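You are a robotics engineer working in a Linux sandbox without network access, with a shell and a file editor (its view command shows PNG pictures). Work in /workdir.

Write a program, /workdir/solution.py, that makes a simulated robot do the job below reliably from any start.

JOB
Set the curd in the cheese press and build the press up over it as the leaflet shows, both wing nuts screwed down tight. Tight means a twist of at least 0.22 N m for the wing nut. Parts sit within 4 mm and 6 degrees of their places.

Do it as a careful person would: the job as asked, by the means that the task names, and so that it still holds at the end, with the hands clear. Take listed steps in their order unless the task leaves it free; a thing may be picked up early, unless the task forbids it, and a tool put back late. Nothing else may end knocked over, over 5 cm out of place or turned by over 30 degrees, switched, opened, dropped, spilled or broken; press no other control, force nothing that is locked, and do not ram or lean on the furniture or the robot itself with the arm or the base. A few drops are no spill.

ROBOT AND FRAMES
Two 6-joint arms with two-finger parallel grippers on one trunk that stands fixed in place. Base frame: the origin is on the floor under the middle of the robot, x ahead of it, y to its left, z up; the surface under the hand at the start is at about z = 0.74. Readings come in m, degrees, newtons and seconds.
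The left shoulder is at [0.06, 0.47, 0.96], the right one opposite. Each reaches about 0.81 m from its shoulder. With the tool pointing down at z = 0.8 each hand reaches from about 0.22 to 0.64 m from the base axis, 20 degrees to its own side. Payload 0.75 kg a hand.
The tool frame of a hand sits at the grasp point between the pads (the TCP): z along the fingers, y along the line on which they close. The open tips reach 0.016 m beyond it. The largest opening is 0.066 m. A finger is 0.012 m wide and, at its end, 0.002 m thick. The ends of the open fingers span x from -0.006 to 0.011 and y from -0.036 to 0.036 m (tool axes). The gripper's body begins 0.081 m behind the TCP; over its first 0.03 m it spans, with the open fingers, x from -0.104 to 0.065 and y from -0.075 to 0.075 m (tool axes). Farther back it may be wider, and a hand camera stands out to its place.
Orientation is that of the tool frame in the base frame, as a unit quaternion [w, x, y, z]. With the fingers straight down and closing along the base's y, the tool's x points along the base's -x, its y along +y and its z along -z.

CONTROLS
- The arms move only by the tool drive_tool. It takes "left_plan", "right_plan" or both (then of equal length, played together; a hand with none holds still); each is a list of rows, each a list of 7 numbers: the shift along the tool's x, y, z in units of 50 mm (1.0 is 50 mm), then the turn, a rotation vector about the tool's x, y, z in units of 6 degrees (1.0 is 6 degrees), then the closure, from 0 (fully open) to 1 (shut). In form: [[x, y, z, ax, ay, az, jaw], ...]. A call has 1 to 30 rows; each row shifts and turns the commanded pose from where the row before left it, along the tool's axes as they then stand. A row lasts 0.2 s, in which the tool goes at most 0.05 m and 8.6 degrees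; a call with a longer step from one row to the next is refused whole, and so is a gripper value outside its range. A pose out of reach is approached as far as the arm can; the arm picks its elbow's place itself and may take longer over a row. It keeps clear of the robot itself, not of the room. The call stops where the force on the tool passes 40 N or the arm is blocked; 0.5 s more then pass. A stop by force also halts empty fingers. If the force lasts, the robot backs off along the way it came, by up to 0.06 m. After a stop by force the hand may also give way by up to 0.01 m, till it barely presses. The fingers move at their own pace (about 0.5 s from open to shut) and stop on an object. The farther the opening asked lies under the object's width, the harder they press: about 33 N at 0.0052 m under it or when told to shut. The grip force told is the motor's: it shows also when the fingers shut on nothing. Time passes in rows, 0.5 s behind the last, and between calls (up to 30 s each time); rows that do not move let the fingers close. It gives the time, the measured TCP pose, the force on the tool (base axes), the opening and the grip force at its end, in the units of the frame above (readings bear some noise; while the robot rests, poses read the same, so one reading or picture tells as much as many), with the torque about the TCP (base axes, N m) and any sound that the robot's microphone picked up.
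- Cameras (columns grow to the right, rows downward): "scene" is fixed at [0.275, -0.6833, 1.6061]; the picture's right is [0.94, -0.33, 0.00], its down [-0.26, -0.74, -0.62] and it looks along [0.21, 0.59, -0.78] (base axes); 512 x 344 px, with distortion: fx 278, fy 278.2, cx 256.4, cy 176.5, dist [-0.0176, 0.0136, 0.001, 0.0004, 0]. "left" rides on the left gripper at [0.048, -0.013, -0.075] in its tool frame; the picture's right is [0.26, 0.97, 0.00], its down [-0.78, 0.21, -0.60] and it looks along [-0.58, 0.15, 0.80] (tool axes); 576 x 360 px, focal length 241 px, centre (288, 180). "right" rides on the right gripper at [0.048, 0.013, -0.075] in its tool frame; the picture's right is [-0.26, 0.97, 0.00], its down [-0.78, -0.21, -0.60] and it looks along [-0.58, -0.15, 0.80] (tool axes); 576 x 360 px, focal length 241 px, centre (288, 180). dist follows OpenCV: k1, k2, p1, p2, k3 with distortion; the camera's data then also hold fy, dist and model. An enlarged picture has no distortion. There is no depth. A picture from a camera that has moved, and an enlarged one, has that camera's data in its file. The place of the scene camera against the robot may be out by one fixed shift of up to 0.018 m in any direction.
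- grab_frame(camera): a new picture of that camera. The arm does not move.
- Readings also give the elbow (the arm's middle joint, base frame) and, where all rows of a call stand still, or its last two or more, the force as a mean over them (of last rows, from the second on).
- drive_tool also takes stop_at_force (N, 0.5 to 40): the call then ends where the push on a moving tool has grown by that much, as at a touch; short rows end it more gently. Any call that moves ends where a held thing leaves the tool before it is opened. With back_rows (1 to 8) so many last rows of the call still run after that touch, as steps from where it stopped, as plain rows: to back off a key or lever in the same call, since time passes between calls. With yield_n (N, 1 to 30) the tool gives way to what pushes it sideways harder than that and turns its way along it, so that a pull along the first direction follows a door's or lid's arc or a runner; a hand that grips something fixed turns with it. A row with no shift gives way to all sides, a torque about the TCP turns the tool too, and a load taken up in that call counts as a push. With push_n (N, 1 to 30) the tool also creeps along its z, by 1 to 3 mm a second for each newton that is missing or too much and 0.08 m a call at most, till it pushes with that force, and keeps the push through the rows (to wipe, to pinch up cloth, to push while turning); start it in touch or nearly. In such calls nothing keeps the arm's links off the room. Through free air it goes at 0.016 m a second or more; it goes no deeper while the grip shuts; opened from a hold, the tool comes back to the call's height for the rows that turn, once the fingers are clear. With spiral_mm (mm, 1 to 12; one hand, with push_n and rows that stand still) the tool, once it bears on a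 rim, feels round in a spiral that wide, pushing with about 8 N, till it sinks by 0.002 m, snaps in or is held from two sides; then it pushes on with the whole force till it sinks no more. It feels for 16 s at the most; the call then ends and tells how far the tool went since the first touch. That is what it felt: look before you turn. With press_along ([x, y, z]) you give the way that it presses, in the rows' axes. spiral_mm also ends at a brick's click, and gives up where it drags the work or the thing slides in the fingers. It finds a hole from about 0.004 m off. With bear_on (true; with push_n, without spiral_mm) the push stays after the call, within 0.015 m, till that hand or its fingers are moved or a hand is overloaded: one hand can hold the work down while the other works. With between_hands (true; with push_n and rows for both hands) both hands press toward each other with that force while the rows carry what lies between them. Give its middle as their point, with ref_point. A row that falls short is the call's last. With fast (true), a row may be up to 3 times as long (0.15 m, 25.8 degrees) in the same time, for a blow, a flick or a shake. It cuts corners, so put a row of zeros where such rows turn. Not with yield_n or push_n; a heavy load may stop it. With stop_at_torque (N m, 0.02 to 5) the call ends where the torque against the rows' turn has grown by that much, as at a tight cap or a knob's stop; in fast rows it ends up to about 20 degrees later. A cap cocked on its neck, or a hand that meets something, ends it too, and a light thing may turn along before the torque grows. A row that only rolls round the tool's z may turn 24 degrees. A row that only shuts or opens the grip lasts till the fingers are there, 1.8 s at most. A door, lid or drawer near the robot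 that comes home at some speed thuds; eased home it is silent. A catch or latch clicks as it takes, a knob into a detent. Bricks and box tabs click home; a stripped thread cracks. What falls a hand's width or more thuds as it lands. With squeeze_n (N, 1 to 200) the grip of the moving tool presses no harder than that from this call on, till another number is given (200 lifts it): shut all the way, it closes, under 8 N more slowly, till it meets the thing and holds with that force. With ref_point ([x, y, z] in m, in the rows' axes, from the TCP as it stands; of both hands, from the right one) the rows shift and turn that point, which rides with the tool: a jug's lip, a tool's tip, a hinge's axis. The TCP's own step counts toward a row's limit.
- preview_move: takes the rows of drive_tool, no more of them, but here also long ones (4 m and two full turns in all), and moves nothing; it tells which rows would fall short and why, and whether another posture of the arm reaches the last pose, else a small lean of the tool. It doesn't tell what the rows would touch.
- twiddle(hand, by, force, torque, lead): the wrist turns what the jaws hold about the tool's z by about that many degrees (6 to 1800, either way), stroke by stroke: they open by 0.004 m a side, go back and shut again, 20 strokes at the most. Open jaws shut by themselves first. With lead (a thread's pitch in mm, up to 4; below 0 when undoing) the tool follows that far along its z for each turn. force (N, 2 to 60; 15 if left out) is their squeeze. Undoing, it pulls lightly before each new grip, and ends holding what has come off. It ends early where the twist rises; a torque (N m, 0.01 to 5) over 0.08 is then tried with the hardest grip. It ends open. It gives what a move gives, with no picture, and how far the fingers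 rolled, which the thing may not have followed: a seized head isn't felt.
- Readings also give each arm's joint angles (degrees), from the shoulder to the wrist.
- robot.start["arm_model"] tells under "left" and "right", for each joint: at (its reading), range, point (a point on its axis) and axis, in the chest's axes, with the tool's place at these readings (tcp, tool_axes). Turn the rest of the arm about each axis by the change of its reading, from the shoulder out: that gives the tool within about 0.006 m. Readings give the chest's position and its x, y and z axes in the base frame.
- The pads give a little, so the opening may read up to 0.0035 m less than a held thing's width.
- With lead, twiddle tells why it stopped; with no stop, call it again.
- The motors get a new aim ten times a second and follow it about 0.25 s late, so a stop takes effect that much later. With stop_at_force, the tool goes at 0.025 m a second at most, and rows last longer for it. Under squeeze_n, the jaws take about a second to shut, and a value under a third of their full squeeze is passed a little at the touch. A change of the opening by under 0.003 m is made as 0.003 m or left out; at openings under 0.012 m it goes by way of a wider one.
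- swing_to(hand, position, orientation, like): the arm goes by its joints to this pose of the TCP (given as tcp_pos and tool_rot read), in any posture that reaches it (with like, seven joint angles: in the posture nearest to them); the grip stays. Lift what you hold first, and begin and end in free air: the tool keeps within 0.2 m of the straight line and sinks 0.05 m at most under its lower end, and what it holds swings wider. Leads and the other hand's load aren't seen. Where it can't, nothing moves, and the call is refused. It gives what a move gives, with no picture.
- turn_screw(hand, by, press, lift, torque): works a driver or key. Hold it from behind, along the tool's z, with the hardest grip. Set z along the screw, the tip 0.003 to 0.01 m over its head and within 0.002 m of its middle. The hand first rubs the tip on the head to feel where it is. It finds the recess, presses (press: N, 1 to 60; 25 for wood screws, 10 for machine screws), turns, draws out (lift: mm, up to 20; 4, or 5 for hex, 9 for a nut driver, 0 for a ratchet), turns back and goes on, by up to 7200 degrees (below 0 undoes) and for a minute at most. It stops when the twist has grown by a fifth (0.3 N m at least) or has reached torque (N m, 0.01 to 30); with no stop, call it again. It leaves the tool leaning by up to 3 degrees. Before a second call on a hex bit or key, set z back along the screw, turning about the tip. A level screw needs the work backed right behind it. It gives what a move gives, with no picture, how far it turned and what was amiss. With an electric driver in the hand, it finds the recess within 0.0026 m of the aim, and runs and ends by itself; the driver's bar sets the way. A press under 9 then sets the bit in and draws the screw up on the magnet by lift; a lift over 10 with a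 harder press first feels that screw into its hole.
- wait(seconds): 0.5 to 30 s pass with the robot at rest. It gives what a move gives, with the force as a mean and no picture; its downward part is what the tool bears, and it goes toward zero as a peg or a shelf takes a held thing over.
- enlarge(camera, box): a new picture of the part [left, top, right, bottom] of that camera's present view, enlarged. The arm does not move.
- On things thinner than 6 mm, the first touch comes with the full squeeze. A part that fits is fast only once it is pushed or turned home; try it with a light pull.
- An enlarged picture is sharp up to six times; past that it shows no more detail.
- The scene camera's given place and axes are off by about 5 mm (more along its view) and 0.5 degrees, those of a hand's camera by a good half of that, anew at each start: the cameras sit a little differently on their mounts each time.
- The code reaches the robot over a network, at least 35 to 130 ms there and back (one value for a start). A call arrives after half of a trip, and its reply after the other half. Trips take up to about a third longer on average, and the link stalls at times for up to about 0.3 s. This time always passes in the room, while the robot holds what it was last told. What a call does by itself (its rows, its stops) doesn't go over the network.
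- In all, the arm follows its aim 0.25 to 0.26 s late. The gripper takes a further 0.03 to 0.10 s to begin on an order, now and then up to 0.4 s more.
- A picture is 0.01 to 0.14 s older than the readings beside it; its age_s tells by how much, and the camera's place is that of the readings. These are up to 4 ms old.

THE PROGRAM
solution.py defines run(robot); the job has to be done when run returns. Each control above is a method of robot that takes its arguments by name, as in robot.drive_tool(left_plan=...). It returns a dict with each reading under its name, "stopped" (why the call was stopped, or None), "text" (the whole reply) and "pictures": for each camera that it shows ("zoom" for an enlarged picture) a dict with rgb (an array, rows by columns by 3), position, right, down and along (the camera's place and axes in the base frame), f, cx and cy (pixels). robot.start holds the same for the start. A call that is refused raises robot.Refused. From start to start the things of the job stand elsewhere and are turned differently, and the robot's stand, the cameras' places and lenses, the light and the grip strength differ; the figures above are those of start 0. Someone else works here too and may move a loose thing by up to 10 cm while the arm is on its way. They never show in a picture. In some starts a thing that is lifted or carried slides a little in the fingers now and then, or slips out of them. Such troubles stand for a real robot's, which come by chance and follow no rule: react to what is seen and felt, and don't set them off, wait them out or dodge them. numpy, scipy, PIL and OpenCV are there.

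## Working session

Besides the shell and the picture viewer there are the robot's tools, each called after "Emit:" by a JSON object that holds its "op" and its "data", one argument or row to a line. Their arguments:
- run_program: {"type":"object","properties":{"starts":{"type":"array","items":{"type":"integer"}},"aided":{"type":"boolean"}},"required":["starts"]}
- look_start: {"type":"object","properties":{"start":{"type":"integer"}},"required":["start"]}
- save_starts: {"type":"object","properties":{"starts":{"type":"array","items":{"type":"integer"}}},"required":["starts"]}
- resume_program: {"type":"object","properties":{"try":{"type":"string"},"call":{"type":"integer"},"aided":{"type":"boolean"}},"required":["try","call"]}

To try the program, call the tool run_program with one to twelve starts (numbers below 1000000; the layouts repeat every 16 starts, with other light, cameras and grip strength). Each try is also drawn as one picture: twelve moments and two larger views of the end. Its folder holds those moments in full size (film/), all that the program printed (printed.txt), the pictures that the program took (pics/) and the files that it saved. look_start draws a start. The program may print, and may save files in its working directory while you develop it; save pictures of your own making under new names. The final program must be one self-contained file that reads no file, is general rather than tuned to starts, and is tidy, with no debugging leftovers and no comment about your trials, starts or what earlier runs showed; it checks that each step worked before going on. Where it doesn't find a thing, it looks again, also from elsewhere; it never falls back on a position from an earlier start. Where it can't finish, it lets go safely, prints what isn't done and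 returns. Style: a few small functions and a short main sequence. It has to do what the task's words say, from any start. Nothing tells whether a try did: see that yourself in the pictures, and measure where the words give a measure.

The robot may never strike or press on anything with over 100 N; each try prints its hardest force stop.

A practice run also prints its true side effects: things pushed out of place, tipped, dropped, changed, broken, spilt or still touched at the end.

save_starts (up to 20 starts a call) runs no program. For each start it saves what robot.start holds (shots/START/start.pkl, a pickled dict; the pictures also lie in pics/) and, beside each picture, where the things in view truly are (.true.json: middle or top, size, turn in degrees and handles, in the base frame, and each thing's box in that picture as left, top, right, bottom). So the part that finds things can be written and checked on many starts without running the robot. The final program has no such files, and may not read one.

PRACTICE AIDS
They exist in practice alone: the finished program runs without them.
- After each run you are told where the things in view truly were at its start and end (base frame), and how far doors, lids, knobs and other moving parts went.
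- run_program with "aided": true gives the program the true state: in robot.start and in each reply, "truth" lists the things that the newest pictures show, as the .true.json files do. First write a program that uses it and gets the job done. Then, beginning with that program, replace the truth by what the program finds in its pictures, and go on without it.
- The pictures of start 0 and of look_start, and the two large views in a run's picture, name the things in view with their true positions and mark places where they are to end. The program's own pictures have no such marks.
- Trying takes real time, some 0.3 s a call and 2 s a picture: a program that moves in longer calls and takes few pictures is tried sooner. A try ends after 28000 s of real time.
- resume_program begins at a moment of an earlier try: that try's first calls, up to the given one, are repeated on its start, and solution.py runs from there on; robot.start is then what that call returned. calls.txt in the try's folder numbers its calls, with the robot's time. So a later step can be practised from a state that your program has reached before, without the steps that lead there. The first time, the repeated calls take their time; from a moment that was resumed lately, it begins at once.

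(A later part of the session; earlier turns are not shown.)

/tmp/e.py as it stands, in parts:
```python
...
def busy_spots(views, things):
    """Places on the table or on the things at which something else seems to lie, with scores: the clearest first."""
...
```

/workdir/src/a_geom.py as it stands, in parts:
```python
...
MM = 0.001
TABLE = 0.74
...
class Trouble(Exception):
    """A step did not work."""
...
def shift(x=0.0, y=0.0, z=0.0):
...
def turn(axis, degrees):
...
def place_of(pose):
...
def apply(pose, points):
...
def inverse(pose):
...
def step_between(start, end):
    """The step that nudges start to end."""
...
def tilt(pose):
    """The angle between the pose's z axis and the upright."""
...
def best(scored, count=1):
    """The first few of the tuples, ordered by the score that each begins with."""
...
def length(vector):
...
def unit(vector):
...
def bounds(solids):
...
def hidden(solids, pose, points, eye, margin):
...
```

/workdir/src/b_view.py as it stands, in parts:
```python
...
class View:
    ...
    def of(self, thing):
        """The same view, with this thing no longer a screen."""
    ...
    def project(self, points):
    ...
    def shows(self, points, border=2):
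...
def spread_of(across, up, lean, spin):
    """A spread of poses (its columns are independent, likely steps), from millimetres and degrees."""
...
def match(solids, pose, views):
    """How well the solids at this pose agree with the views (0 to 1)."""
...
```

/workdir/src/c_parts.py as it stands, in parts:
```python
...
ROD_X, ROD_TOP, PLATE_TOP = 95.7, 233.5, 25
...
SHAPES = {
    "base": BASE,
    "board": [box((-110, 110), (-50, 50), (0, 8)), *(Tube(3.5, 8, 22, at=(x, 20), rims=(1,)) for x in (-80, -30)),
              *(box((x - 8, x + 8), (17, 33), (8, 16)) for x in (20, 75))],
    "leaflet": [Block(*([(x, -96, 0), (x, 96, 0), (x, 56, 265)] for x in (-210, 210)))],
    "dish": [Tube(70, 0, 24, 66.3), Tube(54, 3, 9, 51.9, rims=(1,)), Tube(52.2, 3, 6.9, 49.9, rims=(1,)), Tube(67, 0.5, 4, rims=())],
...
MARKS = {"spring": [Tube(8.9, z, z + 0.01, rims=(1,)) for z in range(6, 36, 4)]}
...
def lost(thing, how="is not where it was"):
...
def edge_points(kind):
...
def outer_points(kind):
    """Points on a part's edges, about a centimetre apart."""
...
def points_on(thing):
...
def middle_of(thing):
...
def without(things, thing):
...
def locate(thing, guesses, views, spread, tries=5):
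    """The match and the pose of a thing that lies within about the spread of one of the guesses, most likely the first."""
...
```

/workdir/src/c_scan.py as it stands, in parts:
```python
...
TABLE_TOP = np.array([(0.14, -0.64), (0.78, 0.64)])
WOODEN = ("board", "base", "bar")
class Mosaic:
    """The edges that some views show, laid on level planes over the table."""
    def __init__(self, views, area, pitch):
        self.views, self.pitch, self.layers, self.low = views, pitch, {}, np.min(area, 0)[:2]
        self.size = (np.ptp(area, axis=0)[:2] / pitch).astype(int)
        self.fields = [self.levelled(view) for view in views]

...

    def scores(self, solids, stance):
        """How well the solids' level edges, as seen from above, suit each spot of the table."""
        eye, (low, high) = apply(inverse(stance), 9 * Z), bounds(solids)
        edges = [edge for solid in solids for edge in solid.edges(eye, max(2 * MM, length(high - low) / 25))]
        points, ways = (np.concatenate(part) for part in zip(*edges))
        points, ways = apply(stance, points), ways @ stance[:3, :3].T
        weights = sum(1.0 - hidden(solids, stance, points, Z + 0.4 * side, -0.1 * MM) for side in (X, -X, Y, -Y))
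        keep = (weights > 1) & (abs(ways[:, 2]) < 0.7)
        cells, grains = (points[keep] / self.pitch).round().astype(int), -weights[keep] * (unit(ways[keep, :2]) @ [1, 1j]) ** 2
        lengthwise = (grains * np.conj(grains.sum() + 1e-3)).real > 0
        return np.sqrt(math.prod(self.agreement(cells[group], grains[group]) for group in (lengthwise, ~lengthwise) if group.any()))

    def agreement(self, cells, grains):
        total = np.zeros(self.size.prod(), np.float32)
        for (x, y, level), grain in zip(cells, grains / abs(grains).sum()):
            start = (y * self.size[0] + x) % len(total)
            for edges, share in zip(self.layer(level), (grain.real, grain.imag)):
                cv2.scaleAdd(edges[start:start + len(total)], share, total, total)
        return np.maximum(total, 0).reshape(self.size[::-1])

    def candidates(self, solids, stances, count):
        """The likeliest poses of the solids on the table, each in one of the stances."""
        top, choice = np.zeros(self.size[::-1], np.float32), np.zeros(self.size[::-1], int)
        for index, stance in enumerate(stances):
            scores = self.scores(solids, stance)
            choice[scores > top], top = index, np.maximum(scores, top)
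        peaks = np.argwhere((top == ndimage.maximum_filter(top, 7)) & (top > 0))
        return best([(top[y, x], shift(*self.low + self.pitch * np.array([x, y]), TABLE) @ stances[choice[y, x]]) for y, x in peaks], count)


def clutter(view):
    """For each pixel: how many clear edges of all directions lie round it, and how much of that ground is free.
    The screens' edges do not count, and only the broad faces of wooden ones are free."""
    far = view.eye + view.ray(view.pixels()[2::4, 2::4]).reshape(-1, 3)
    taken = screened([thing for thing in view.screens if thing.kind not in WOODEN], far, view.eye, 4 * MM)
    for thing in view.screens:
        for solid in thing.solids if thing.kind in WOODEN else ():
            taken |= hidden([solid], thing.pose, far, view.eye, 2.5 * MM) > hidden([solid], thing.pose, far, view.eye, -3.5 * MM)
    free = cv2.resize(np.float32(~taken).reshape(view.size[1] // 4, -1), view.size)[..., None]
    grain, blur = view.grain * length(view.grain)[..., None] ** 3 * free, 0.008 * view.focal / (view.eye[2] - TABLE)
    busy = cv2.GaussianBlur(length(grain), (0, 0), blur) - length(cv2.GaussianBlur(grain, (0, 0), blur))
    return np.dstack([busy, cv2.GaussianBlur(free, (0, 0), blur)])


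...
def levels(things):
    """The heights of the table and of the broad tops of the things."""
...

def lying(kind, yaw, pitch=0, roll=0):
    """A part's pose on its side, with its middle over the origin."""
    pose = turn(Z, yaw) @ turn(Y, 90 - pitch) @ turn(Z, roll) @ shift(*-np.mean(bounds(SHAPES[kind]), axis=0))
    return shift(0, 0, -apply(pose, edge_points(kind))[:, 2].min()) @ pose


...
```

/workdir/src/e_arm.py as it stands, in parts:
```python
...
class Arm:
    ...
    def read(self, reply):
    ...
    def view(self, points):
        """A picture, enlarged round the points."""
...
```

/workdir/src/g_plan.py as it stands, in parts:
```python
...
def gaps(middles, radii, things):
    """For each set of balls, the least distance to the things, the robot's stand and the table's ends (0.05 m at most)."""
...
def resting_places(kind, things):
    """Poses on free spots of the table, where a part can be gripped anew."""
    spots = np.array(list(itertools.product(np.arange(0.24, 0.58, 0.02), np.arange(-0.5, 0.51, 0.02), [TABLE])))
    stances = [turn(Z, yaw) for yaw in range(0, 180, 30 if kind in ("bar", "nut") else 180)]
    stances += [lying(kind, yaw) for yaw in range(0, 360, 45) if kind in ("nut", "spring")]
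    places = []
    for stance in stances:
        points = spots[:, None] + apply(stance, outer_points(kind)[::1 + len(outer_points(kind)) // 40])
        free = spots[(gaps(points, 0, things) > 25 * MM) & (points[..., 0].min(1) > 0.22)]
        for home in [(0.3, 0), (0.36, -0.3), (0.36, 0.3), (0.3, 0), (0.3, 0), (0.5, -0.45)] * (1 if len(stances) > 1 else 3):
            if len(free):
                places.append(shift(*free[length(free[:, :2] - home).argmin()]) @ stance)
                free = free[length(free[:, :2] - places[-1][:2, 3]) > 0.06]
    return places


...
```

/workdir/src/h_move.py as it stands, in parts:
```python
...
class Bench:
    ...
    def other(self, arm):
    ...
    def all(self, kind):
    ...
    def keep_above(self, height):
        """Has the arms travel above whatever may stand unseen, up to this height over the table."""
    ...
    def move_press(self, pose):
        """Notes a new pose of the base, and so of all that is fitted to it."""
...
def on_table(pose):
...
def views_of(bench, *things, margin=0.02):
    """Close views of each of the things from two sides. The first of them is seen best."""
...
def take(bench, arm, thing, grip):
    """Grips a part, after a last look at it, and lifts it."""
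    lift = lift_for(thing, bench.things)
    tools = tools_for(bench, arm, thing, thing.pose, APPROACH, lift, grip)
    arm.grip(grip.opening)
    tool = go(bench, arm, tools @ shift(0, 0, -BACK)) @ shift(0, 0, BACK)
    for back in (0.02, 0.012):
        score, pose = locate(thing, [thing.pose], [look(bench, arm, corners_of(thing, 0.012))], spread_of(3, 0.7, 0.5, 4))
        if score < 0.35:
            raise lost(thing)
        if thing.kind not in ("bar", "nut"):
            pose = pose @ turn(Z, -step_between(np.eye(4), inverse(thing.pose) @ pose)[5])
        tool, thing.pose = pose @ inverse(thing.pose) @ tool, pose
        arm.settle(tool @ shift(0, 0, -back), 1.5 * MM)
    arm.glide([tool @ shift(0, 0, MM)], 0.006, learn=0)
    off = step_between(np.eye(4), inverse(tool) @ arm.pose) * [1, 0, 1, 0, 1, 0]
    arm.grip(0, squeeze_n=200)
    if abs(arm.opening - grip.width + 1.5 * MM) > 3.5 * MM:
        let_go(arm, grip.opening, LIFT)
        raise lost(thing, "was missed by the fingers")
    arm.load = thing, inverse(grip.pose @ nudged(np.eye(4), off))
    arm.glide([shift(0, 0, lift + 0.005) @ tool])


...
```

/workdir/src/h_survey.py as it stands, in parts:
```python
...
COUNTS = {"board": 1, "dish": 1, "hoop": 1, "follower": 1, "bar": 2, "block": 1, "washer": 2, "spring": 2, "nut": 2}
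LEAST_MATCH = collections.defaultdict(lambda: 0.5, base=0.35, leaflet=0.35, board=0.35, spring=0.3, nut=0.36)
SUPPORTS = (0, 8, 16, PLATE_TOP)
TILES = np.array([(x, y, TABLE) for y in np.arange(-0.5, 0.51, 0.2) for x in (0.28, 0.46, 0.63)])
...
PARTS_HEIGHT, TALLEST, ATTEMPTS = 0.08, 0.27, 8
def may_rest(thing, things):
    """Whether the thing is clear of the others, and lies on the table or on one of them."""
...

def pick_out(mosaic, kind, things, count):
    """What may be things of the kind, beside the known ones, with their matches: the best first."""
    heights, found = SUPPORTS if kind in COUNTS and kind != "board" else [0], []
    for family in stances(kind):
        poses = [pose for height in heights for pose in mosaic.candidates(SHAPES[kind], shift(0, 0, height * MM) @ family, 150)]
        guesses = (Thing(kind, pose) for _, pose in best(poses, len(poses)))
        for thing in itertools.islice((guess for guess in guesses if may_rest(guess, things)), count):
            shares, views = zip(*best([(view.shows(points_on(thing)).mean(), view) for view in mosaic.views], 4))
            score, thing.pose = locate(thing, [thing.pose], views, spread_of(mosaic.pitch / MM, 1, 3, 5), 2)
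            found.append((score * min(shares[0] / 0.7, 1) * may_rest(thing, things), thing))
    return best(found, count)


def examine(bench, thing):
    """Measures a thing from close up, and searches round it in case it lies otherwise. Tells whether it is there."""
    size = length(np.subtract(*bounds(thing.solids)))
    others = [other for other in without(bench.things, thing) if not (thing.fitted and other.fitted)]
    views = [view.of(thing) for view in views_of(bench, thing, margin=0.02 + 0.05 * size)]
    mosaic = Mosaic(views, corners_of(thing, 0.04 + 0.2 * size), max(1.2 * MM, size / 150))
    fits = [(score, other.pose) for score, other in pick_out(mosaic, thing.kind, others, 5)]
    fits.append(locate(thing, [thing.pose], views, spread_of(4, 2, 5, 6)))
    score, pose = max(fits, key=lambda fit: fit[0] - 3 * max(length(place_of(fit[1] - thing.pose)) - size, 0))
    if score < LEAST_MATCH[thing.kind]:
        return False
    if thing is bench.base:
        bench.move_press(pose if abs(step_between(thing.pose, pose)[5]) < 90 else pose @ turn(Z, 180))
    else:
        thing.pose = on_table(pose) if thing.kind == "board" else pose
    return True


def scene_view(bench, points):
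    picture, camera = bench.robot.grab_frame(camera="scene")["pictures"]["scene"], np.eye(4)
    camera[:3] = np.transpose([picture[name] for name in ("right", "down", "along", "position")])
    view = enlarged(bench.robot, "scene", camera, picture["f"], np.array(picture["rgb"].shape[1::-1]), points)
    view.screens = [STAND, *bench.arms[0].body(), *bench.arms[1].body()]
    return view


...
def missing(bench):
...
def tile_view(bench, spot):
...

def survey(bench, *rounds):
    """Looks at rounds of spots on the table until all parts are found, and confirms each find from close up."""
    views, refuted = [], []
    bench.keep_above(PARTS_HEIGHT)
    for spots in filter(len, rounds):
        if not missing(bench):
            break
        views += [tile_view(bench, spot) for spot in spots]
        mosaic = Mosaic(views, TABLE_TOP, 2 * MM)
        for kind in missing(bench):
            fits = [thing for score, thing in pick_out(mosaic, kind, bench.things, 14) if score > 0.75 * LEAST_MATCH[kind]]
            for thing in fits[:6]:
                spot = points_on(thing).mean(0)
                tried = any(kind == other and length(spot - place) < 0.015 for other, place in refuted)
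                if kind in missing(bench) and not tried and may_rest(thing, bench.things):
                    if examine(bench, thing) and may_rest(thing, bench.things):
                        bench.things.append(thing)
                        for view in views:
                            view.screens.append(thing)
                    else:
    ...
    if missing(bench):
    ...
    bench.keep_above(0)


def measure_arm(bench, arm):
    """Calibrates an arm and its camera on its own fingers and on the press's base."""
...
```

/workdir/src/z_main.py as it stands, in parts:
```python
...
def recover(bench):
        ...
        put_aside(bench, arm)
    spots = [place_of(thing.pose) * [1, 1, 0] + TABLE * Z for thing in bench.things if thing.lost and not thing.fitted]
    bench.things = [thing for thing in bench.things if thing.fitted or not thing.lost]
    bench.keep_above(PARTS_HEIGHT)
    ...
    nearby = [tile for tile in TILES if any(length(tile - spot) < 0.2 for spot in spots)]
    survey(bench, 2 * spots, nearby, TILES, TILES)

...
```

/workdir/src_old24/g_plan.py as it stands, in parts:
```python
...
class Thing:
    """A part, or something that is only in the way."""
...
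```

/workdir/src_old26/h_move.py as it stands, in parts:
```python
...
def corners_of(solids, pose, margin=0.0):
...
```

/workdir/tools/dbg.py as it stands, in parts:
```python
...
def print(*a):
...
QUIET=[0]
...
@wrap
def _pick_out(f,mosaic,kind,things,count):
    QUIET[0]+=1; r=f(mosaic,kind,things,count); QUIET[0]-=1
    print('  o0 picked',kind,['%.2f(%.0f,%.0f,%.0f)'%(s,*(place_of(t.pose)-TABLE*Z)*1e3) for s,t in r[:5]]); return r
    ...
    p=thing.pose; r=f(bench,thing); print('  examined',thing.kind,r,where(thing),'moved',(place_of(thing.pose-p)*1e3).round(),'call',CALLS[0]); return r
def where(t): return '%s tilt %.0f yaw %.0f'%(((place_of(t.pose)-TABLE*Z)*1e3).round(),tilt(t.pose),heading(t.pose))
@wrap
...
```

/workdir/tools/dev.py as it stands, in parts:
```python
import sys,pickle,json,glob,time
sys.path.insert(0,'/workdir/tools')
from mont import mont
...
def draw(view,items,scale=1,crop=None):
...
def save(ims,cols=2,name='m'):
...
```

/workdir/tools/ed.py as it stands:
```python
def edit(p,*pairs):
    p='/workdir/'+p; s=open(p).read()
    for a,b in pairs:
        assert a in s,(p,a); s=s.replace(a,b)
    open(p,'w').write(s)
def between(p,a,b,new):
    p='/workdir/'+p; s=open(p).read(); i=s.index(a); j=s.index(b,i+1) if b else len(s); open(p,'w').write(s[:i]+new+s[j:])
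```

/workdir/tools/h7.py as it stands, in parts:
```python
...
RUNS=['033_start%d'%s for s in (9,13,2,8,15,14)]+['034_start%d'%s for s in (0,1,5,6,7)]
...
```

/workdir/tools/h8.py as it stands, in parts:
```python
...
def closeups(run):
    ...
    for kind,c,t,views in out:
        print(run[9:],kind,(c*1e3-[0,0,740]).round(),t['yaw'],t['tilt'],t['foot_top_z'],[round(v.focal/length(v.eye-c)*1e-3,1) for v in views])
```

View /workdir/pics/m.png

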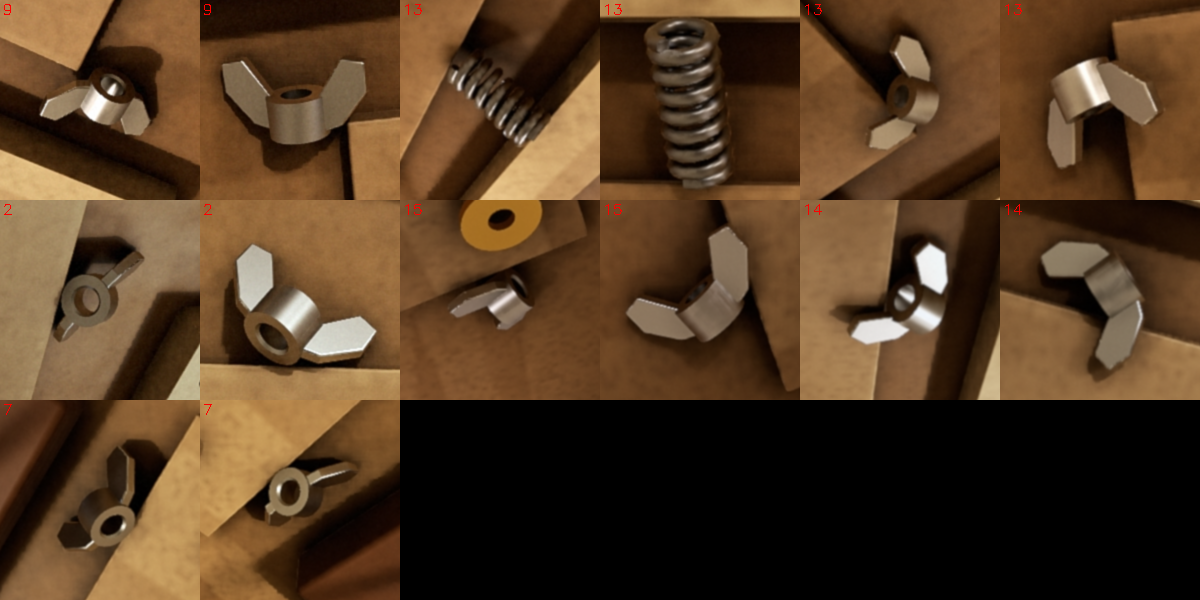

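```bash
cd /workdir; export OMP_NUM_THREADS=1; cp -r src src_old34; cat > /tmp/e1.py <<'E'
import sys; sys.path.insert(0,'/workdir/tools')
from ed import *
between('src/c_scan.py','    def scores(self, solids, stance):','    def agreement(self, cells, grains):','''    def scores(self, kind, stance, height):
        """How well a thing's level edges, as seen from above, suit each spot of a plane at the height."""
        groups = [(((points + (height - TABLE) * Z) / self.pitch).round().astype(int), grains) for points, grains in level_edges(kind, *stance)]
        return np.sqrt(math.prod(self.agreement(*group) for group in groups))

''')
between('src/c_scan.py','    def candidates(self, solids, stances, count):','def clutter(view):','''    def candidates(self, kind, stances, height, count):
        """The likeliest poses of a thing on a plane at the height, each in one of the stances."""
        top, choice = np.zeros(self.size[::-1], np.float32), np.zeros(self.size[::-1], int)
        for index, stance in enumerate(stances):
            scores = self.scores(kind, stance, height)
            choice[scores > top], top = index, np.maximum(scores, top)
        peaks = best([(top[y, x], x, y) for y, x in np.argwhere((top == ndimage.maximum_filter(top, 7)) & (top > 0))], count)
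        return [(score, shift(*self.low + self.pitch * np.array([x, y]), height) @ resting(kind, *stances[choice[y, x]]))
                for score, x, y in peaks]


@functools.cache
def resting(kind, yaw, lean=0, roll=0):
    """A thing's pose on a level plane in a stance: upright, or leaning with its middle over the origin."""
    pose = turn(Z, yaw) @ turn(Y, lean) @ turn(Z, roll) @ shift(*-np.mean(bounds(SHAPES[kind]), axis=0))
    return shift(0, 0, -apply(pose, edge_points(kind))[:, 2].min()) @ pose if lean else turn(Z, yaw)


@functools.cache
def level_edges(kind, *stance):
    """Points on the edges that a thing shows from above, and how they run there. In two groups: lengthwise and across."""
    solids, pose = SHAPES[kind], resting(kind, *stance)
    spacing = max(2 * MM, length(np.subtract(*bounds(solids))) / 25)
    edges = [edge for solid in solids for edge in solid.edges(apply(inverse(pose), 9 * Z), spacing)]
    points, ways = (np.concatenate(part) for part in zip(*edges))
    points, ways = apply(pose, points), ways @ pose[:3, :3].T
    weights = sum(1.0 - hidden(solids, pose, points, Z + 0.4 * side, -0.1 * MM) for side in (X, -X, Y, -Y))
    keep = (weights > 1) & (abs(ways[:, 2]) < 0.7)
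    points, grains = points[keep], -weights[keep] * (unit(ways[keep, :2]) @ [1, 1j]) ** 2
    lengthwise = (grains * np.conj(grains.sum() + 1e-3)).real > 0
    return [(points[group], grains[group]) for group in (lengthwise, ~lengthwise) if group.any()]


def stances(kind, odd=False):
    """Families of the stances (yaw, lean, roll) in which a thing may rest: the usual ones, or also those propped on something."""
    yaws = {"base": range(0, 180, 3), "leaflet": range(0, 180, 3), "board": range(0, 360, 3), "bar": range(0, 180, 2),
            "nut": range(0, 180, 15)}.get(kind, [0])
    leans = {"block": [(90, 0)], "spring": [(90, 0)], "nut": [(90, -20), (90, 0), (90, 20)]}.get(kind, [])
    if odd:
        leans = {"spring": [(90, 0), (65, 0), (40, 0)], "washer": [(20, 0), (40, 0)],
                 "nut": itertools.product((70, 90, 110, 130), (-44, -22, 0, 22, 44))}.get(kind, leans)
    return [[(yaw,) for yaw in yaws], *([(yaw, *lean) for yaw in range(0, 360, 12)] for lean in leans)]


''')
between('src/c_scan.py','def lying(kind, yaw','','')
s=open('/workdir/src/c_scan.py').read().rstrip()+'\n'; open('/workdir/src/c_scan.py','w').write(s)
edit('src/g_plan.py',('stances += [lying(kind, yaw) for yaw','stances += [resting(kind, yaw, 90) for yaw'))
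between('src/h_survey.py','def pick_out(','def examine(','''def pick_out(mosaic, kind, things, count, odd=False):
    """What may be things of the kind, beside the known ones, with their matches: the best first."""
    heights, found, guesses = levels(things, mosaic) if kind in COUNTS and kind != "board" else [TABLE], [], []
    for index, family in enumerate(stances(kind, odd)):
        poses = [pose for height in heights for pose in mosaic.candidates(kind, family, height, 150)]
        fitting = ((score, index > 0, Thing(kind, pose)) for score, pose in best(poses, len(poses)) if may_rest(Thing(kind, pose), things))
        guesses += itertools.islice(fitting, 2 if odd and index else count)
    for _, leaning, thing in [guess for group in (False, True) for guess in best([guess for guess in guesses if guess[1] == group], count)]:
        shares, views = zip(*best([(view.shows(points_on(thing)).mean(), view) for view in mosaic.views], 4))
        score, thing.pose = locate(thing, [thing.pose], views, spread_of(mosaic.pitch / MM, 1 + odd, 8 if leaning else 3, 5), 2)
        found.append((score * min(shares[0] / 0.7, 1) * may_rest(thing, things), thing))
    return best(found, count)


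''')
E
python3 /tmp/e1.py; grep -n "levels\|SUPPORTS\|lying" src/*.py
```

```text
src/c_scan.py:116:                            for level in levels(things)])
src/c_scan.py:127:def levels(things):
src/h_survey.py:7:SUPPORTS = (0, 8, 16, PLATE_TOP)
src/h_survey.py:25:    heights, found, guesses = levels(things, mosaic) if kind in COUNTS and kind != "board" else [TABLE], [], []
```

```bash
cd /workdir; export OMP_NUM_THREADS=1; cat > /tmp/e2.py <<'E'
import sys; sys.path.insert(0,'/workdir/tools')
from ed import *
between('src/c_scan.py','def levels(things):','','''def levels(things, area):
    """The heights of the table and of the wooden things' tops that reach into an area."""
    tops = [apply(thing.pose, solid.corners) for thing in things if thing.kind in WOODEN for solid in thing.solids if isinstance(solid, Block)]
    near = [top for top in tops if (top.max(0)[:2] > area[0]).all() and (top.min(0)[:2] < area[1]).all()]
    return sorted({TABLE, *(round(top[:, 2].max(), 3) for top in near)})
''')
edit('src/c_scan.py',('for level in levels(things)])','for level in levels(things, TABLE_TOP)])'),
('''        self.views, self.pitch, self.layers, self.low = views, pitch, {}, np.min(area, 0)[:2]
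        self.size = (np.ptp(area, axis=0)[:2] / pitch).astype(int)
''','''        self.views, self.pitch, self.layers = views, pitch, {}
        self.area = np.array([np.min(area, 0), np.max(area, 0)])[:, :2]
        self.low, self.size = self.area[0], ((self.area[1] - self.area[0]) / pitch).astype(int)
'''))
edit('src/h_survey.py',('levels(things, mosaic)','levels(things, mosaic.area)'),('SUPPORTS = (0, 8, 16, PLATE_TOP)\n',''))
E
python3 /tmp/e2.py; cat > tools/h9.py <<'E'
from h8 import *
import sys
ims=[]; rng=np.random.default_rng(1)
for run in RUNS[int(sys.argv[1])::2]:
    b,out=closeups(run)
    for kind,c,t,views in out:
        spot=c+np.r_[rng.normal(0,.005,2),0]; t0=time.time()
        m=Mosaic(views,[spot-.05,spot+.05],1.2*MM); res={}
        for k in('nut','spring','washer'):
            r=pick_out(m,k,b.things,5,True); res[k]=r[0] if r else (0,None)
        s,th=res[kind]
        print(run[9:],kind,t['tilt'],' '.join('%s %.2f'%(k,res[k][0]) for k in res),'err',((middle_of(th)-c)*1e3).round(),'tilt %.0f'%tilt(th.pose),'%.0fs'%(time.time()-t0),flush=True)
        hard=kind=='nut' and (t['tilt']!=90 or t['foot_top_z'][0]<.738) or kind=='spring' and t['tilt']>5
        if not hard and s>.45: continue
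        for v in views:
            p=v.project(c).astype(int); im=np.pad(draw(v,[(th.solids,th.pose)]),((150,150),(150,150),(0,0)))
            im=im[p[1]+150-100:p[1]+150+100,p[0]+150-100:p[0]+150+100].copy(); cv2.putText(im,run[9:]+' %.2f'%s,(2,14),0,.5,(255,0,0),1); ims.append(im)
save(ims,6,'m'+sys.argv[1])
E
(python3 tools/h9.py 0 > /tmp/a0.txt 2>&1 &  python3 tools/h9.py 1 > /tmp/a1.txt 2>&1; wait); cat /tmp/a0.txt /tmp/a1.txt
```

```text
9 spring 0 nut 0.18 spring 0.44 washer 0.30 err [-0. -1. -1.] tilt 0 7s
9 spring 0 nut 0.20 spring 0.52 washer 0.34 err [-1. -1.  1.] tilt 1 5s
9 nut 90 nut 0.68 spring 0.29 washer 0.21 err [-1. -1.  0.] tilt 89 6s
9 nut 90 nut 0.63 spring 0.16 washer 0.20 err [-1. -1.  0.] tilt 89 7s
2 spring 0 nut 0.18 spring 0.49 washer 0.28 err [ 1. -3.  0.] tilt 1 5s
2 spring 0 nut 0.20 spring 0.50 washer 0.23 err [ 2.  1. -1.] tilt 0 5s
2 nut 90 nut 0.62 spring 0.13 washer 0.25 err [2. 0. 1.] tilt 90 5s
2 nut 123 nut 0.69 spring 0.15 washer 0.25 err [ 3. -2.  1.] tilt 122 7s
15 spring 0 nut 0.24 spring 0.46 washer 0.30 err [ 1.  1. -1.] tilt 2 6s
15 nut 90 nut 0.62 spring 0.16 washer 0.82 err [-2. -1.  0.] tilt 88 6s
15 nut 90 nut 0.64 spring 0.17 washer 0.18 err [-1. -1.  1.] tilt 89 6s
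15 spring 0 nut 0.24 spring 0.57 washer 0.39 err [ 0. -1. -1.] tilt 1 6s
0 spring 0 nut 0.23 spring 0.58 washer 0.37 err [-0. -1. -1.] tilt 1 6s
0 spring 0 nut 0.19 spring 0.52 washer 0.25 err [-0. -2. -0.] tilt 1 6s
0 nut 90 nut 0.38 spring 0.10 washer 0.23 err [-0. -3.  3.] tilt 79 6s
0 nut 90 nut 0.65 spring 0.17 washer 0.25 err [-1.  1.  2.] tilt 90 6s
5 spring 0 nut 0.23 spring 0.51 washer 0.30 err [ 2.  1. -1.] tilt 1 6s
5 nut 90 nut 0.63 spring 0.13 washer 0.16 err [ 1. -0.  1.] tilt 90 6s
5 nut 90 nut 0.69 spring 0.12 washer 0.23 err [2. 0. 1.] tilt 90 6s
5 spring 0 nut 0.23 spring 0.50 washer 0.30 err [-0. -2. -0.] tilt 2 6s
7 spring 0 nut 0.28 spring 0.46 washer 0.31 err [-4. -2. -1.] tilt 4 6s
7 spring 0 nut 0.23 spring 0.53 washer 0.28 err [-1. -2. -2.] tilt 1 6s
7 nut 132 nut 0.71 spring 0.15 washer 0.37 err [-3. -1.  1.] tilt 132 7s
7 nut 90 nut 0.59 spring 0.15 washer 0.24 err [-6. -2. -2.] tilt 88 6s
13 spring 0 nut 0.15 spring 0.52 washer 0.30 err [ 0.  0. -1.] tilt 1 8s
13 spring 62 nut 0.20 spring 0.07 washer 0.20 err [-19.  12.  20.] tilt 40 7s
13 nut 90 nut 0.69 spring 0.18 washer 0.21 err [ 1. -1.  0.] tilt 96 6s
13 nut 71 nut 0.59 spring 0.13 washer 0.16 err [ 2. -2.  1.] tilt 72 6s
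8 spring 0 nut 0.27 spring 0.53 washer 0.30 err [ 1.  1. -1.] tilt 1 6s
8 spring 0 nut 0.22 spring 0.50 washer 0.28 err [-1. -1. -1.] tilt 1 6s
8 nut 90 nut 0.65 spring 0.19 washer 0.30 err [ 0. -2.  1.] tilt 89 6s
8 nut 90 nut 0.59 spring 0.18 washer 0.56 err [-0. -2.  1.] tilt 92 7s
14 spring 0 nut 0.20 spring 0.47 washer 0.28 err [ 0. -1. -1.] tilt 1 6s
14 spring 0 nut 0.24 spring 0.45 washer 0.45 err [ 1. -1. -1.] tilt 1 6s
14 nut 90 nut 0.69 spring 0.14 washer 0.20 err [-2. -0. -0.] tilt 91 6s
14 nut 90 nut 0.62 spring 0.14 washer 0.25 err [-0. -1. -1.] tilt 90 6s
1 spring 0 nut 0.21 spring 0.50 washer 0.29 err [ 0. -0. -1.] tilt 1 7s
1 spring 0 nut 0.23 spring 0.50 washer 0.25 err [ 18. -37.  -1.] tilt 2 7s
1 nut 90 nut 0.64 spring 0.16 washer 0.28 err [ 3. -1.  1.] tilt 91 6s
1 nut 90 nut 0.64 spring 0.14 washer 0.23 err [ 2. -0.  1.] tilt 88 7s
6 spring 0 nut 0.23 spring 0.52 washer 0.32 err [ 3. -1. -2.] tilt 1 6s
6 spring 0 nut 0.21 spring 0.52 washer 0.33 err [-1.  1. -1.] tilt 0 6s
6 nut 90 nut 0.52 spring 0.17 washer 0.21 err [ 4.  1. -1.] tilt 90 5s
6 nut 90 nut 0.65 spring 0.16 washer 0.23 err [ 2.  1. -1.] tilt 85 6s
```

```bash
cd /workdir; export OMP_NUM_THREADS=1; cat > tools/h10.py <<'E'
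from h8 import *
b,out=closeups('033_start13'); kind,c,t,views=out[1]; print(t)
ims=[]
pose=shift(*c)@turn(Z,t['yaw'])@turn(Y,62)@shift(0,0,-.02)
for yaw in (0,90,180,270):
    pose=shift(*c)@turn(Z,t['yaw']+yaw)@turn(Y,62)@shift(0,0,-.02)
    th=Thing('spring',pose); s,p=locate(th,[pose],views,spread_of(2,2,8,5)); th.pose=p
    print(yaw,s,match(th.solids,p,views),match(MARKS['spring'],p,views),may_rest(th,b.things),gaps(apply(p,outer_points('spring')),0,b.things),apply(p,edge_points('spring'))[:,2].min(),tilt(p),[v.shows(points_on(th)).mean() for v in views])
    if s>.25: ims+=[draw(v,[(th.solids,p),(MARKS['spring'],p)]) for v in views]
m=Mosaic(views,[c-.05,c+.05],1.2*MM)
for f in stances('spring',True):
    print(f[0],[('%.2f'%s,((middle_of(Thing('spring',p))-c)*1e3).round(),may_rest(Thing('spring',p),b.things)) for s,p in m.candidates('spring',f,TABLE,3)])
save(ims)
E
python3 tools/h10.py
```

```text
{'name': 'coil spring', 'centre': [0.445, -0.331, 0.757], 'size': [0.018, 0.018, 0.04], 'yaw': -43.0, 'tilt': 62, 'foot_top_z': [0.737, 0.776]}
0 0.07443403550936611 0.12290791794566028 0.04507785775574763 True 0.0017141176951163822 0.7408876629826483 67.82581475319225 [np.float64(0.9666666666666667), np.float64(0.9666666666666667)]
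90 0.0 0.11297937417975225 -0.02450777837351579 True 0.0014366907983147797 0.7440987478597909 46.91030569578614 [np.float64(0.9666666666666667), np.float64(0.9666666666666667)]
180 0.03596222166884633 0.11419790514409771 0.01132491340999072 True 0.0030681762610989677 0.7402612503130744 64.44213472844882 [np.float64(1.0), np.float64(1.0)]
270 0.07248768855287183 0.03527147679545173 0.14897207231242757 True 0.0054057474451371275 0.7413279907758391 54.58469371975796 [np.float64(1.0), np.float64(1.0)]
(0,) [('0.04', array([ 35., -45.,   3.]), np.True_), ('0.04', array([-50.,  44.,   3.]), np.False_), ('0.03', array([47., 45.,  3.]), np.True_)]
(0, 90, 0) [('0.06', array([  3., -12.,  -8.]), np.True_), ('0.06', array([ 20., -18.,  -8.]), np.True_), ('0.06', array([47., 32., -8.]), np.False_)]
(0, 65, 0) [('0.08', array([-3.,  5., -1.]), np.True_), ('0.07', array([ 28., -31.,  -1.]), np.False_), ('0.07', array([-18.,   0.,  -1.]), np.True_)]
(0, 40, 0) [('0.10', array([-3., -6.,  2.]), np.True_), ('0.10', array([ 33., -39.,   2.]), np.True_), ('0.09', array([ 15., -34.,   2.]), np.True_)]Traceback (most recent call last):
  File "/workdir/tools/h10.py", line 13, in <module>
    save(ims)
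    ~~~~^^^^^
  File "/workdir/tools/dev.py", line 52, in save
    ims=list(ims); ims+=[0*ims[0]]*(-len(ims)%cols); cv2.imwrite('/workdir/pics/%s.png'%name,np.vstack([np.hstack(ims[i:i+cols]) for i in range(0,len(ims),cols)])[:,:,::-1])
                           ~~~^^^
IndexError: list index out of range
```

```bash
cd /workdir; export OMP_NUM_THREADS=1; cat > tools/h10.py <<'E'
from h8 import *
b,out=closeups('033_start13'); kind,c,t,views=out[1]
ims=[]; R=[]
for yaw in range(0,360,15):
    pose=shift(*c)@turn(Z,yaw)@turn(Y,62)@shift(0,0,-.02)
    th=Thing('spring',pose); s,p=locate(th,[pose],views,spread_of(2,2,8,5)); th.pose=p
    R.append((s,yaw,p,match(th.solids,p,views),match(MARKS['spring'],p,views)))
for s,yaw,p,a,m in best(R,4): print(yaw,s,a,m,tilt(p),(middle_of(Thing('spring',p))-c)*1e3)
for s,yaw,p,a,m in best(R,2): ims+=[draw(v,[(th.solids,p),(MARKS['spring'],p)]) for v in views]
save(ims)
E
python3 tools/h10.py
```

```text
180 0.3574527356877043 0.3592495650796115 0.3556648933515306 61.09747189579971 [ 0.0554 -1.5691  0.5597]
165 0.32417409902654065 0.3347402819816251 0.3139414409809156 61.72942621962616 [ 0.2565 -2.3946  1.4071]
150 0.2782200267695586 0.2569389565393112 0.3012637100198189 51.200326719560195 [ 0.3031 -4.103   2.6118]
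195 0.2639902970827454 0.25219375191520055 0.2763386341834097 62.76629380357241 [ 2.6164  0.2762 -1.2911]
```

View /workdir/pics/m.png

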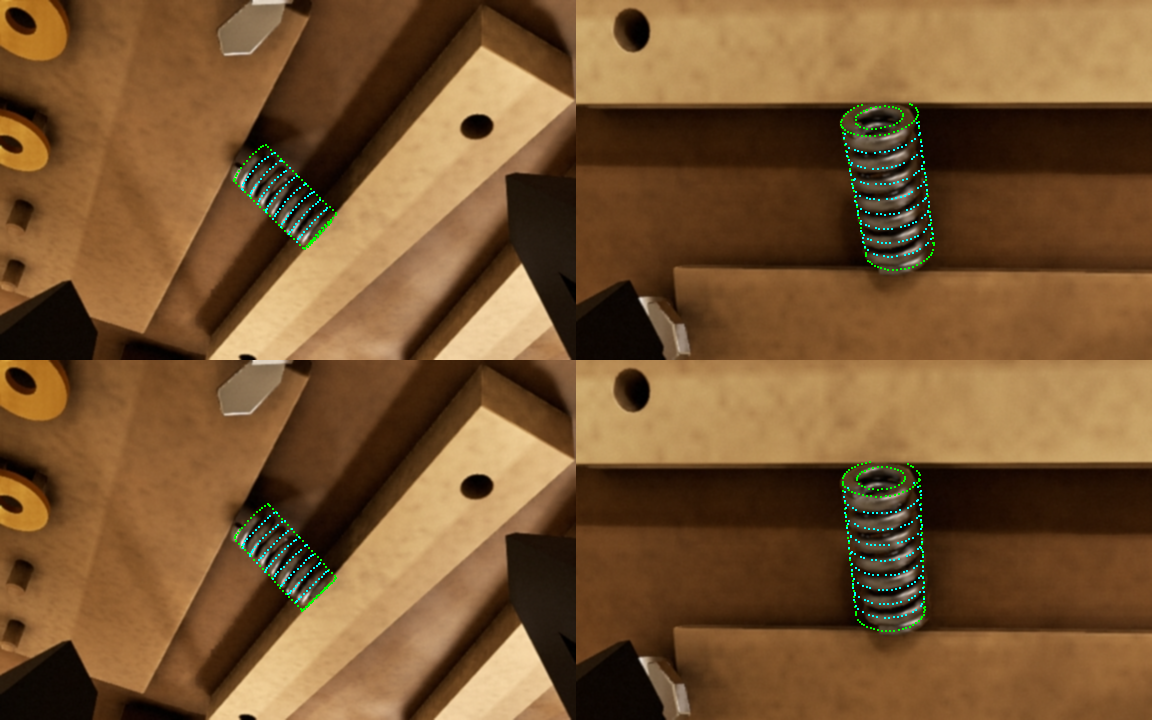

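```bash
cd /workdir; export OMP_NUM_THREADS=1; cat > /tmp/e2.py <<'E'
import sys; sys.path.insert(0,'/workdir/tools')
from ed import *
edit('src/c_scan.py',('''    edges = [edge for solid in solids for edge in solid.edges(apply(inverse(pose), 9 * Z), spacing)]''','''    edges = [edge for solid in solids + MARKS.get(kind, []) * (len(stance) > 1) for edge in solid.edges(apply(inverse(pose), 9 * Z), spacing)]'''))
E
python3 /tmp/e2.py; cat > tools/h10.py <<'E'
from h8 import *
b,out=closeups('033_start13'); kind,c,t,views=out[1]
m=Mosaic(views,[c-.05,c+.05],1.2*MM)
for f in stances('spring',True):
    print(f[0],[('%.2f'%s,((middle_of(Thing('spring',p))-c)*1e3).round(),may_rest(Thing('spring',p),b.things)) for s,p in m.candidates('spring',f,TABLE,3)])
print([(s,(middle_of(t)-c)*1e3,tilt(t.pose)) for s,t in pick_out(m,'spring',b.things,5,True)])
E
python3 tools/h10.py
```

```text
(0,) [('0.04', array([ 35., -45.,   3.]), np.True_), ('0.04', array([-50.,  44.,   3.]), np.False_), ('0.03', array([47., 45.,  3.]), np.True_)]
(0, 90, 0) [('0.04', array([-9., -1., -8.]), np.False_), ('0.04', array([ 35., -13.,  -8.]), np.False_), ('0.04', array([32.,  8., -8.]), np.False_)]
(0, 65, 0) [('0.05', array([-16.,  -2.,  -1.]), np.False_), ('0.05', array([-6.,  3., -1.]), np.True_), ('0.04', array([-13.,  -8.,  -1.]), np.True_)]
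(0, 40, 0) [('0.08', array([ 11., -49.,   2.]), np.True_), ('0.08', array([-18.,  -2.,   2.]), np.True_), ('0.07', array([ 9., -4.,  2.]), np.True_)]
[(np.float64(0.09254677661546763), array([ 10.8954, -48.9167,   3.8677]), 38.4091499557312), (np.float64(0.08805100806405862), array([-9.3244, -4.2024,  5.8024]), 21.942662893220458), (np.float64(0.06986576298275132), array([ 3.0099, 22.7315,  1.0507]), 89.35422308237784), (np.float64(0.04722842647693661), array([-4.9303,  3.5717, -1.011 ]), 60.60703159924463), (np.float64(0.04712599925955537), array([-43.1167, -33.9632,  21.2402]), 0.9628080276404173)]
```

```bash
cd /workdir; export OMP_NUM_THREADS=1; cat > /tmp/e2.py <<'E'
import sys; sys.path.insert(0,'/workdir/tools')
from ed import *
edit('src/c_scan.py',('''    edges = [edge for solid in solids + MARKS.get(kind, []) * (len(stance) > 1) for edge in solid.edges(apply(inverse(pose), 9 * Z), spacing)]''',
'''    marked = MARKS.get(kind, solids) if tilt(pose) > 45 else solids
    edges = [edge for solid in marked for edge in solid.edges(apply(inverse(pose), 9 * Z), spacing)]'''),
('''    lengthwise = (grains * np.conj(grains.sum() + 1e-3)).real > 0
''','''    lengthwise = ((grains * np.conj(grains.sum() + 1e-3)).real > 0) | (marked is not solids)
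'''),
('''        return np.sqrt(math.prod(self.agreement(*group) for group in groups))''','''        return math.prod(self.agreement(*group) for group in groups) ** (1 / len(groups))'''),
('[(90, 0), (65, 0), (40, 0)]','[(90, 0), (70, 0), (50, 0)]'))
E
python3 /tmp/e2.py; python3 tools/h10.py
```

```text
(0,) [('0.04', array([ 35., -45.,   3.]), np.True_), ('0.04', array([-50.,  44.,   3.]), np.False_), ('0.03', array([47., 45.,  3.]), np.True_)]
(0, 90, 0) [('0.47', array([-4., -2., -8.]), np.True_), ('0.46', array([ 8., -2., -8.]), np.False_), ('0.46', array([ 3., -2., -8.]), np.True_)]
(0, 70, 0) [('0.52', array([-1., -2., -3.]), np.True_), ('0.30', array([-2., 40., -3.]), np.True_), ('0.28', array([-2., 24., -3.]), np.True_)]
(0, 50, 0) [('0.36', array([-7., -2.,  1.]), np.True_), ('0.19', array([-6., 11.,  1.]), np.False_), ('0.18', array([-6., 27.,  1.]), np.False_)]
[(np.float64(0.347087541377948), array([-0.183 , -1.6393,  0.6788]), 61.408747881978044), (np.float64(0.2097261419224325), array([ 3.6827, -4.0902, -8.1462]), 89.07090974052413), (np.float64(0.20468523729535673), array([-2.7474, -1.339 ,  4.1769]), 39.546762358566845), (np.float64(0.19411285693116767), array([-3.4783, -4.0478, -2.8878]), 81.209052345751), (np.float64(0.1359669473408107), array([ 1.8377, 40.2002, -5.3752]), 83.09989717163648)]
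```

```bash
cd /workdir; python3 - <<'E'
import re,glob,collections
D=collections.defaultdict(list)
for f in sorted(glob.glob('runs/031_start*/log.txt')):
    L=open(f).read().splitlines()
    for i,l in enumerate(L):
        m=re.match(r'  examined (\w+) (\w+)',l)
        if m:
            sc=[]
            for p in L[i-2:i]:
                a=re.search(r'match (\S+)',p); b=re.search(r"picked \w+ \['([-\d.]+)",p)
                if a: sc.append(float(a[1]))
                if b: sc.append(float(b[1]))
            D[m[1]].append((max(sc),f[14:-8]))
for k,v in D.items(): print(k,' '.join('%.0f'%(s*100)+('(%s)'%r if s<.5 and s>.27 else '') for s,r in sorted(v)))
E
```

```text
board 51 59 60 61 62 62 63 64 66 66 67
dish 73 76 76 76 77 77 78 79 79 80 82 82 82 85
hoop 76 77 78 78 79 79 79 80 80 81 81 81 82 82
follower 73 76 78 78 79 79 79 80 82 82 82 83
bar 80 80 81 81 81 81 82 83 83 85 86 86 86 86 87 87 87 87 88 88 89 89 90 90 90 91 91
block 61 61 64 64 66 67 68 68 78 79
washer 14 16 18 21 21 22 23 23 24 25 25 28(4) 28(4) 61 71 71 76 79 80 81 81 82 82 83 84 84 85 86 87 88 89 90 90 91 91 91
spring 5 9 10 11 11 11 12 12 12 12 13 13 13 13 13 13 14 14 14 14 14 15 15 15 15 15 15 15 16 16 16 16 17 17 17 17 17 17 17 17 18 18 18 18 18 18 19 19 19 20 20 21 21 21 22 22 23 25 27 27 27 29(15) 30(14) 31(13) 31(15) 40(3) 43(7) 44(4) 45(15) 46(3) 46(4) 47(14) 47(15) 48(3) 49(4) 49(4) 50 50 50 50 51 52 53 53 54 54 55 56 60
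nut 12 12 12 13 14 15 15 15 15 16 16 16 16 17 17 17 17 17 18 18 18 18 18 19 19 19 19 19 19 19 20 20 20 20 20 20 21 21 21 21 21 22 22 22 22 23 23 23 23 23 23 23 23 23 23 23 23 24 24 24 24 24 24 24 24 24 24 24 24 25 25 25 25 25 25 25 25 25 25 25 26 26 26 27 27 27 27 27 27 28(10) 28(13) 28(7) 28(7) 29(13) 30(13) 31(13) 31(7) 32(13) 33(13) 33(13) 33(7) 34(13) 34(13) 34(13) 34(13) 34(13) 34(13) 35(13) 36(13) 46(7) 48(4) 49(14) 58 58 60 60 61 61 61 61 61 62 63 65 66 66 66 67 67 68 72
base 50 54 55 56 56 57 58 59 60 61 61 61 62 63 63 63 64 64 64 64 65 65 65 65 65 66 66 66 66 66 66 66 66 66 66 66 66 67 68 68 68 68 68 68 68 68 69 69 69 69 69 69 69 70 70 70 70 70 70 70 71 71 71 71 71 71 71 72 72 73 73
```

```bash
cd /workdir; export OMP_NUM_THREADS=1; cat > /tmp/e2.py <<'E'
import sys; sys.path.insert(0,'/workdir/tools')
from ed import *
edit('src/h_survey.py',('LEAST_MATCH = collections.defaultdict(lambda: 0.5, base=0.35, leaflet=0.35, board=0.35, spring=0.3, nut=0.36)\n',
'''SMALL = ("washer", "spring", "nut")
LEAST_MATCH = collections.defaultdict(lambda: 0.45, base=0.35, leaflet=0.35, board=0.35, spring=0.29, nut=0.36)
BEYOND_DOUBT = 1.33  # times the least match
'''))
between('src/h_survey.py','def examine(','def scene_view(','''def close_finds(bench, thing, kinds):
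    """What things of the kinds seem to lie at about a thing's place, from close up, and how many times their least match they have."""
    size = length(np.subtract(*bounds(thing.solids)))
    others = [other for other in without(bench.things, thing) if not (thing.fitted and other.fitted)]
    views = [view.of(thing) for view in views_of(bench, thing, margin=0.02 + 0.05 * size)]
    mosaic = Mosaic(views, corners_of(thing, 0.04 + 0.2 * size), max(1.2 * MM, size / 150))
    score, pose = locate(thing, [thing.pose], views, spread_of(4, 2, 5, 6))
    fits = [(score, Thing(thing.kind, pose)), *(fit for kind in kinds for fit in pick_out(mosaic, kind, others, 5, odd=True))]
    return [((score - 3 * max(length(middle_of(other) - middle_of(thing)) - size, 0)) / LEAST_MATCH[other.kind], other) for score, other in fits]


def examine(bench, thing):
    """Measures a known thing from close up, though it may have been shifted or lie otherwise. Tells whether it is there."""
    clearness, seen = best(close_finds(bench, thing, [thing.kind]))[0]
    if clearness > 1 and thing is bench.base:
        bench.move_press(seen.pose if abs(step_between(thing.pose, seen.pose)[5]) < 90 else seen.pose @ turn(Z, 180))
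    elif clearness > 1:
        thing.pose = seen.pose
    return clearness > 1


''')
between('src/h_survey.py','def survey(','def measure_arm(','''def leads(bench, mosaic, kind):
    """What may be a missing thing: by its shape, or for a small one by any sign that something lies there."""
    fits = [thing for score, thing in pick_out(mosaic, kind, bench.things, 14)[:5] if score > 0.75 * LEAST_MATCH[kind]]
    yield from fits[:2]
    if kind in SMALL:
        for _, spot in itertools.islice(busy_spots(mosaic.views, bench.things), 6):
            yield Thing("nut", shift(*spot - 8 * MM * Z))
    yield from fits[2:]


def adopt(bench, views, finds, least):
    """Takes the finds that are clear enough for missing things, the clearest first."""
    for clearness, thing in best(finds, len(finds)):
        if clearness > least and thing.kind in missing(bench) and may_rest(thing, bench.things):
            thing.pose = on_table(thing.pose) if thing.kind == "board" else thing.pose
            bench.things.append(thing)
            for view in views:
                view.screens.append(thing)


def survey(bench, *rounds):
    """Looks at rounds of spots until all parts are found, and follows up each lead from close up.
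    Doubtful finds count only in the last rounds."""
    views, finds, tried = [], [], []
    bench.keep_above(PARTS_HEIGHT)
    for index, spots in enumerate(rounds):
        if not missing(bench) or not len(spots):
            continue
        views += [tile_view(bench, spot) for spot in spots]
        mosaic = Mosaic(views, TABLE_TOP, 2 * MM)
        for kind in missing(bench):
            kinds = SMALL if kind in SMALL else [kind]
            for thing in itertools.takewhile(lambda _: kind in missing(bench), leads(bench, mosaic, kind)):
                new = not any(kind in others and length(middle_of(thing) - spot) < 0.015 for others, spot in tried)
                if new and gaps(middle_of(thing)[None], 0, bench.things) > 0:
                    tried.append((kinds, middle_of(thing)))
                    finds += close_finds(bench, thing, kinds)
                    adopt(bench, views, finds, BEYOND_DOUBT)
        adopt(bench, views, finds, min(1 + 0.12 * (len(rounds) - 1 - index), BEYOND_DOUBT))
    if missing(bench):
        raise Trouble(f"a {missing(bench)[0]} is not to be found")
    bench.keep_above(0)


''')
edit('src/h_move.py',('        if score < 0.35:\n            raise lost(thing)','        if score < 0.8 * LEAST_MATCH[thing.kind]:\n            raise lost(thing)'))
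edit('src/z_main.py',('''    spots = [place_of(thing.pose) * [1, 1, 0] + TABLE * Z for thing in bench.things if thing.lost and not thing.fitted]
''','''    places = [place_of(thing.pose) for thing in bench.things if thing.lost and not thing.fitted]
    spots = [np.r_[place[:2], TABLE] for place in places]
'''),('survey(bench, 2 * spots, nearby, TILES, TILES)','survey(bench, 2 * spots + places, nearby, TILES, TILES)'))
edit('tools/dbg.py',('''def _pick_out(f,mosaic,kind,things,count):
    QUIET[0]+=1; r=f(mosaic,kind,things,count)''','''def _pick_out(f,mosaic,kind,things,count,**k):
    QUIET[0]+=1; r=f(mosaic,kind,things,count,**k)'''),
('def where(t):','''@wrap
def _close_finds(f,bench,thing,kinds):
    r=f(bench,thing,kinds); print('  close',thing.kind,(middle_of(thing)*1e3-[0,0,740]).round(),'->',['%s %.2f %s'%(t.kind,s,where(t)) for s,t in best(r,1)],'call',CALLS[0]); return r
def where(t):'''))
E
python3 /tmp/e2.py; grep -n "LEAST_MATCH" src/*.py | head -20
```

```text
src/h_move.py:140:        if score < 0.8 * LEAST_MATCH[thing.kind]:
src/h_survey.py:7:LEAST_MATCH = collections.defaultdict(lambda: 0.45, base=0.35, leaflet=0.35, board=0.35, spring=0.29, nut=0.36)
src/h_survey.py:46:    return [((score - 3 * max(length(middle_of(other) - middle_of(thing)) - size, 0)) / LEAST_MATCH[other.kind], other) for score, other in fits]
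src/h_survey.py:112:    if score < LEAST_MATCH["leaflet"]:
src/h_survey.py:129:    fits = [thing for score, thing in pick_out(mosaic, kind, bench.things, 14)[:5] if score > 0.75 * LEAST_MATCH[kind]]
```

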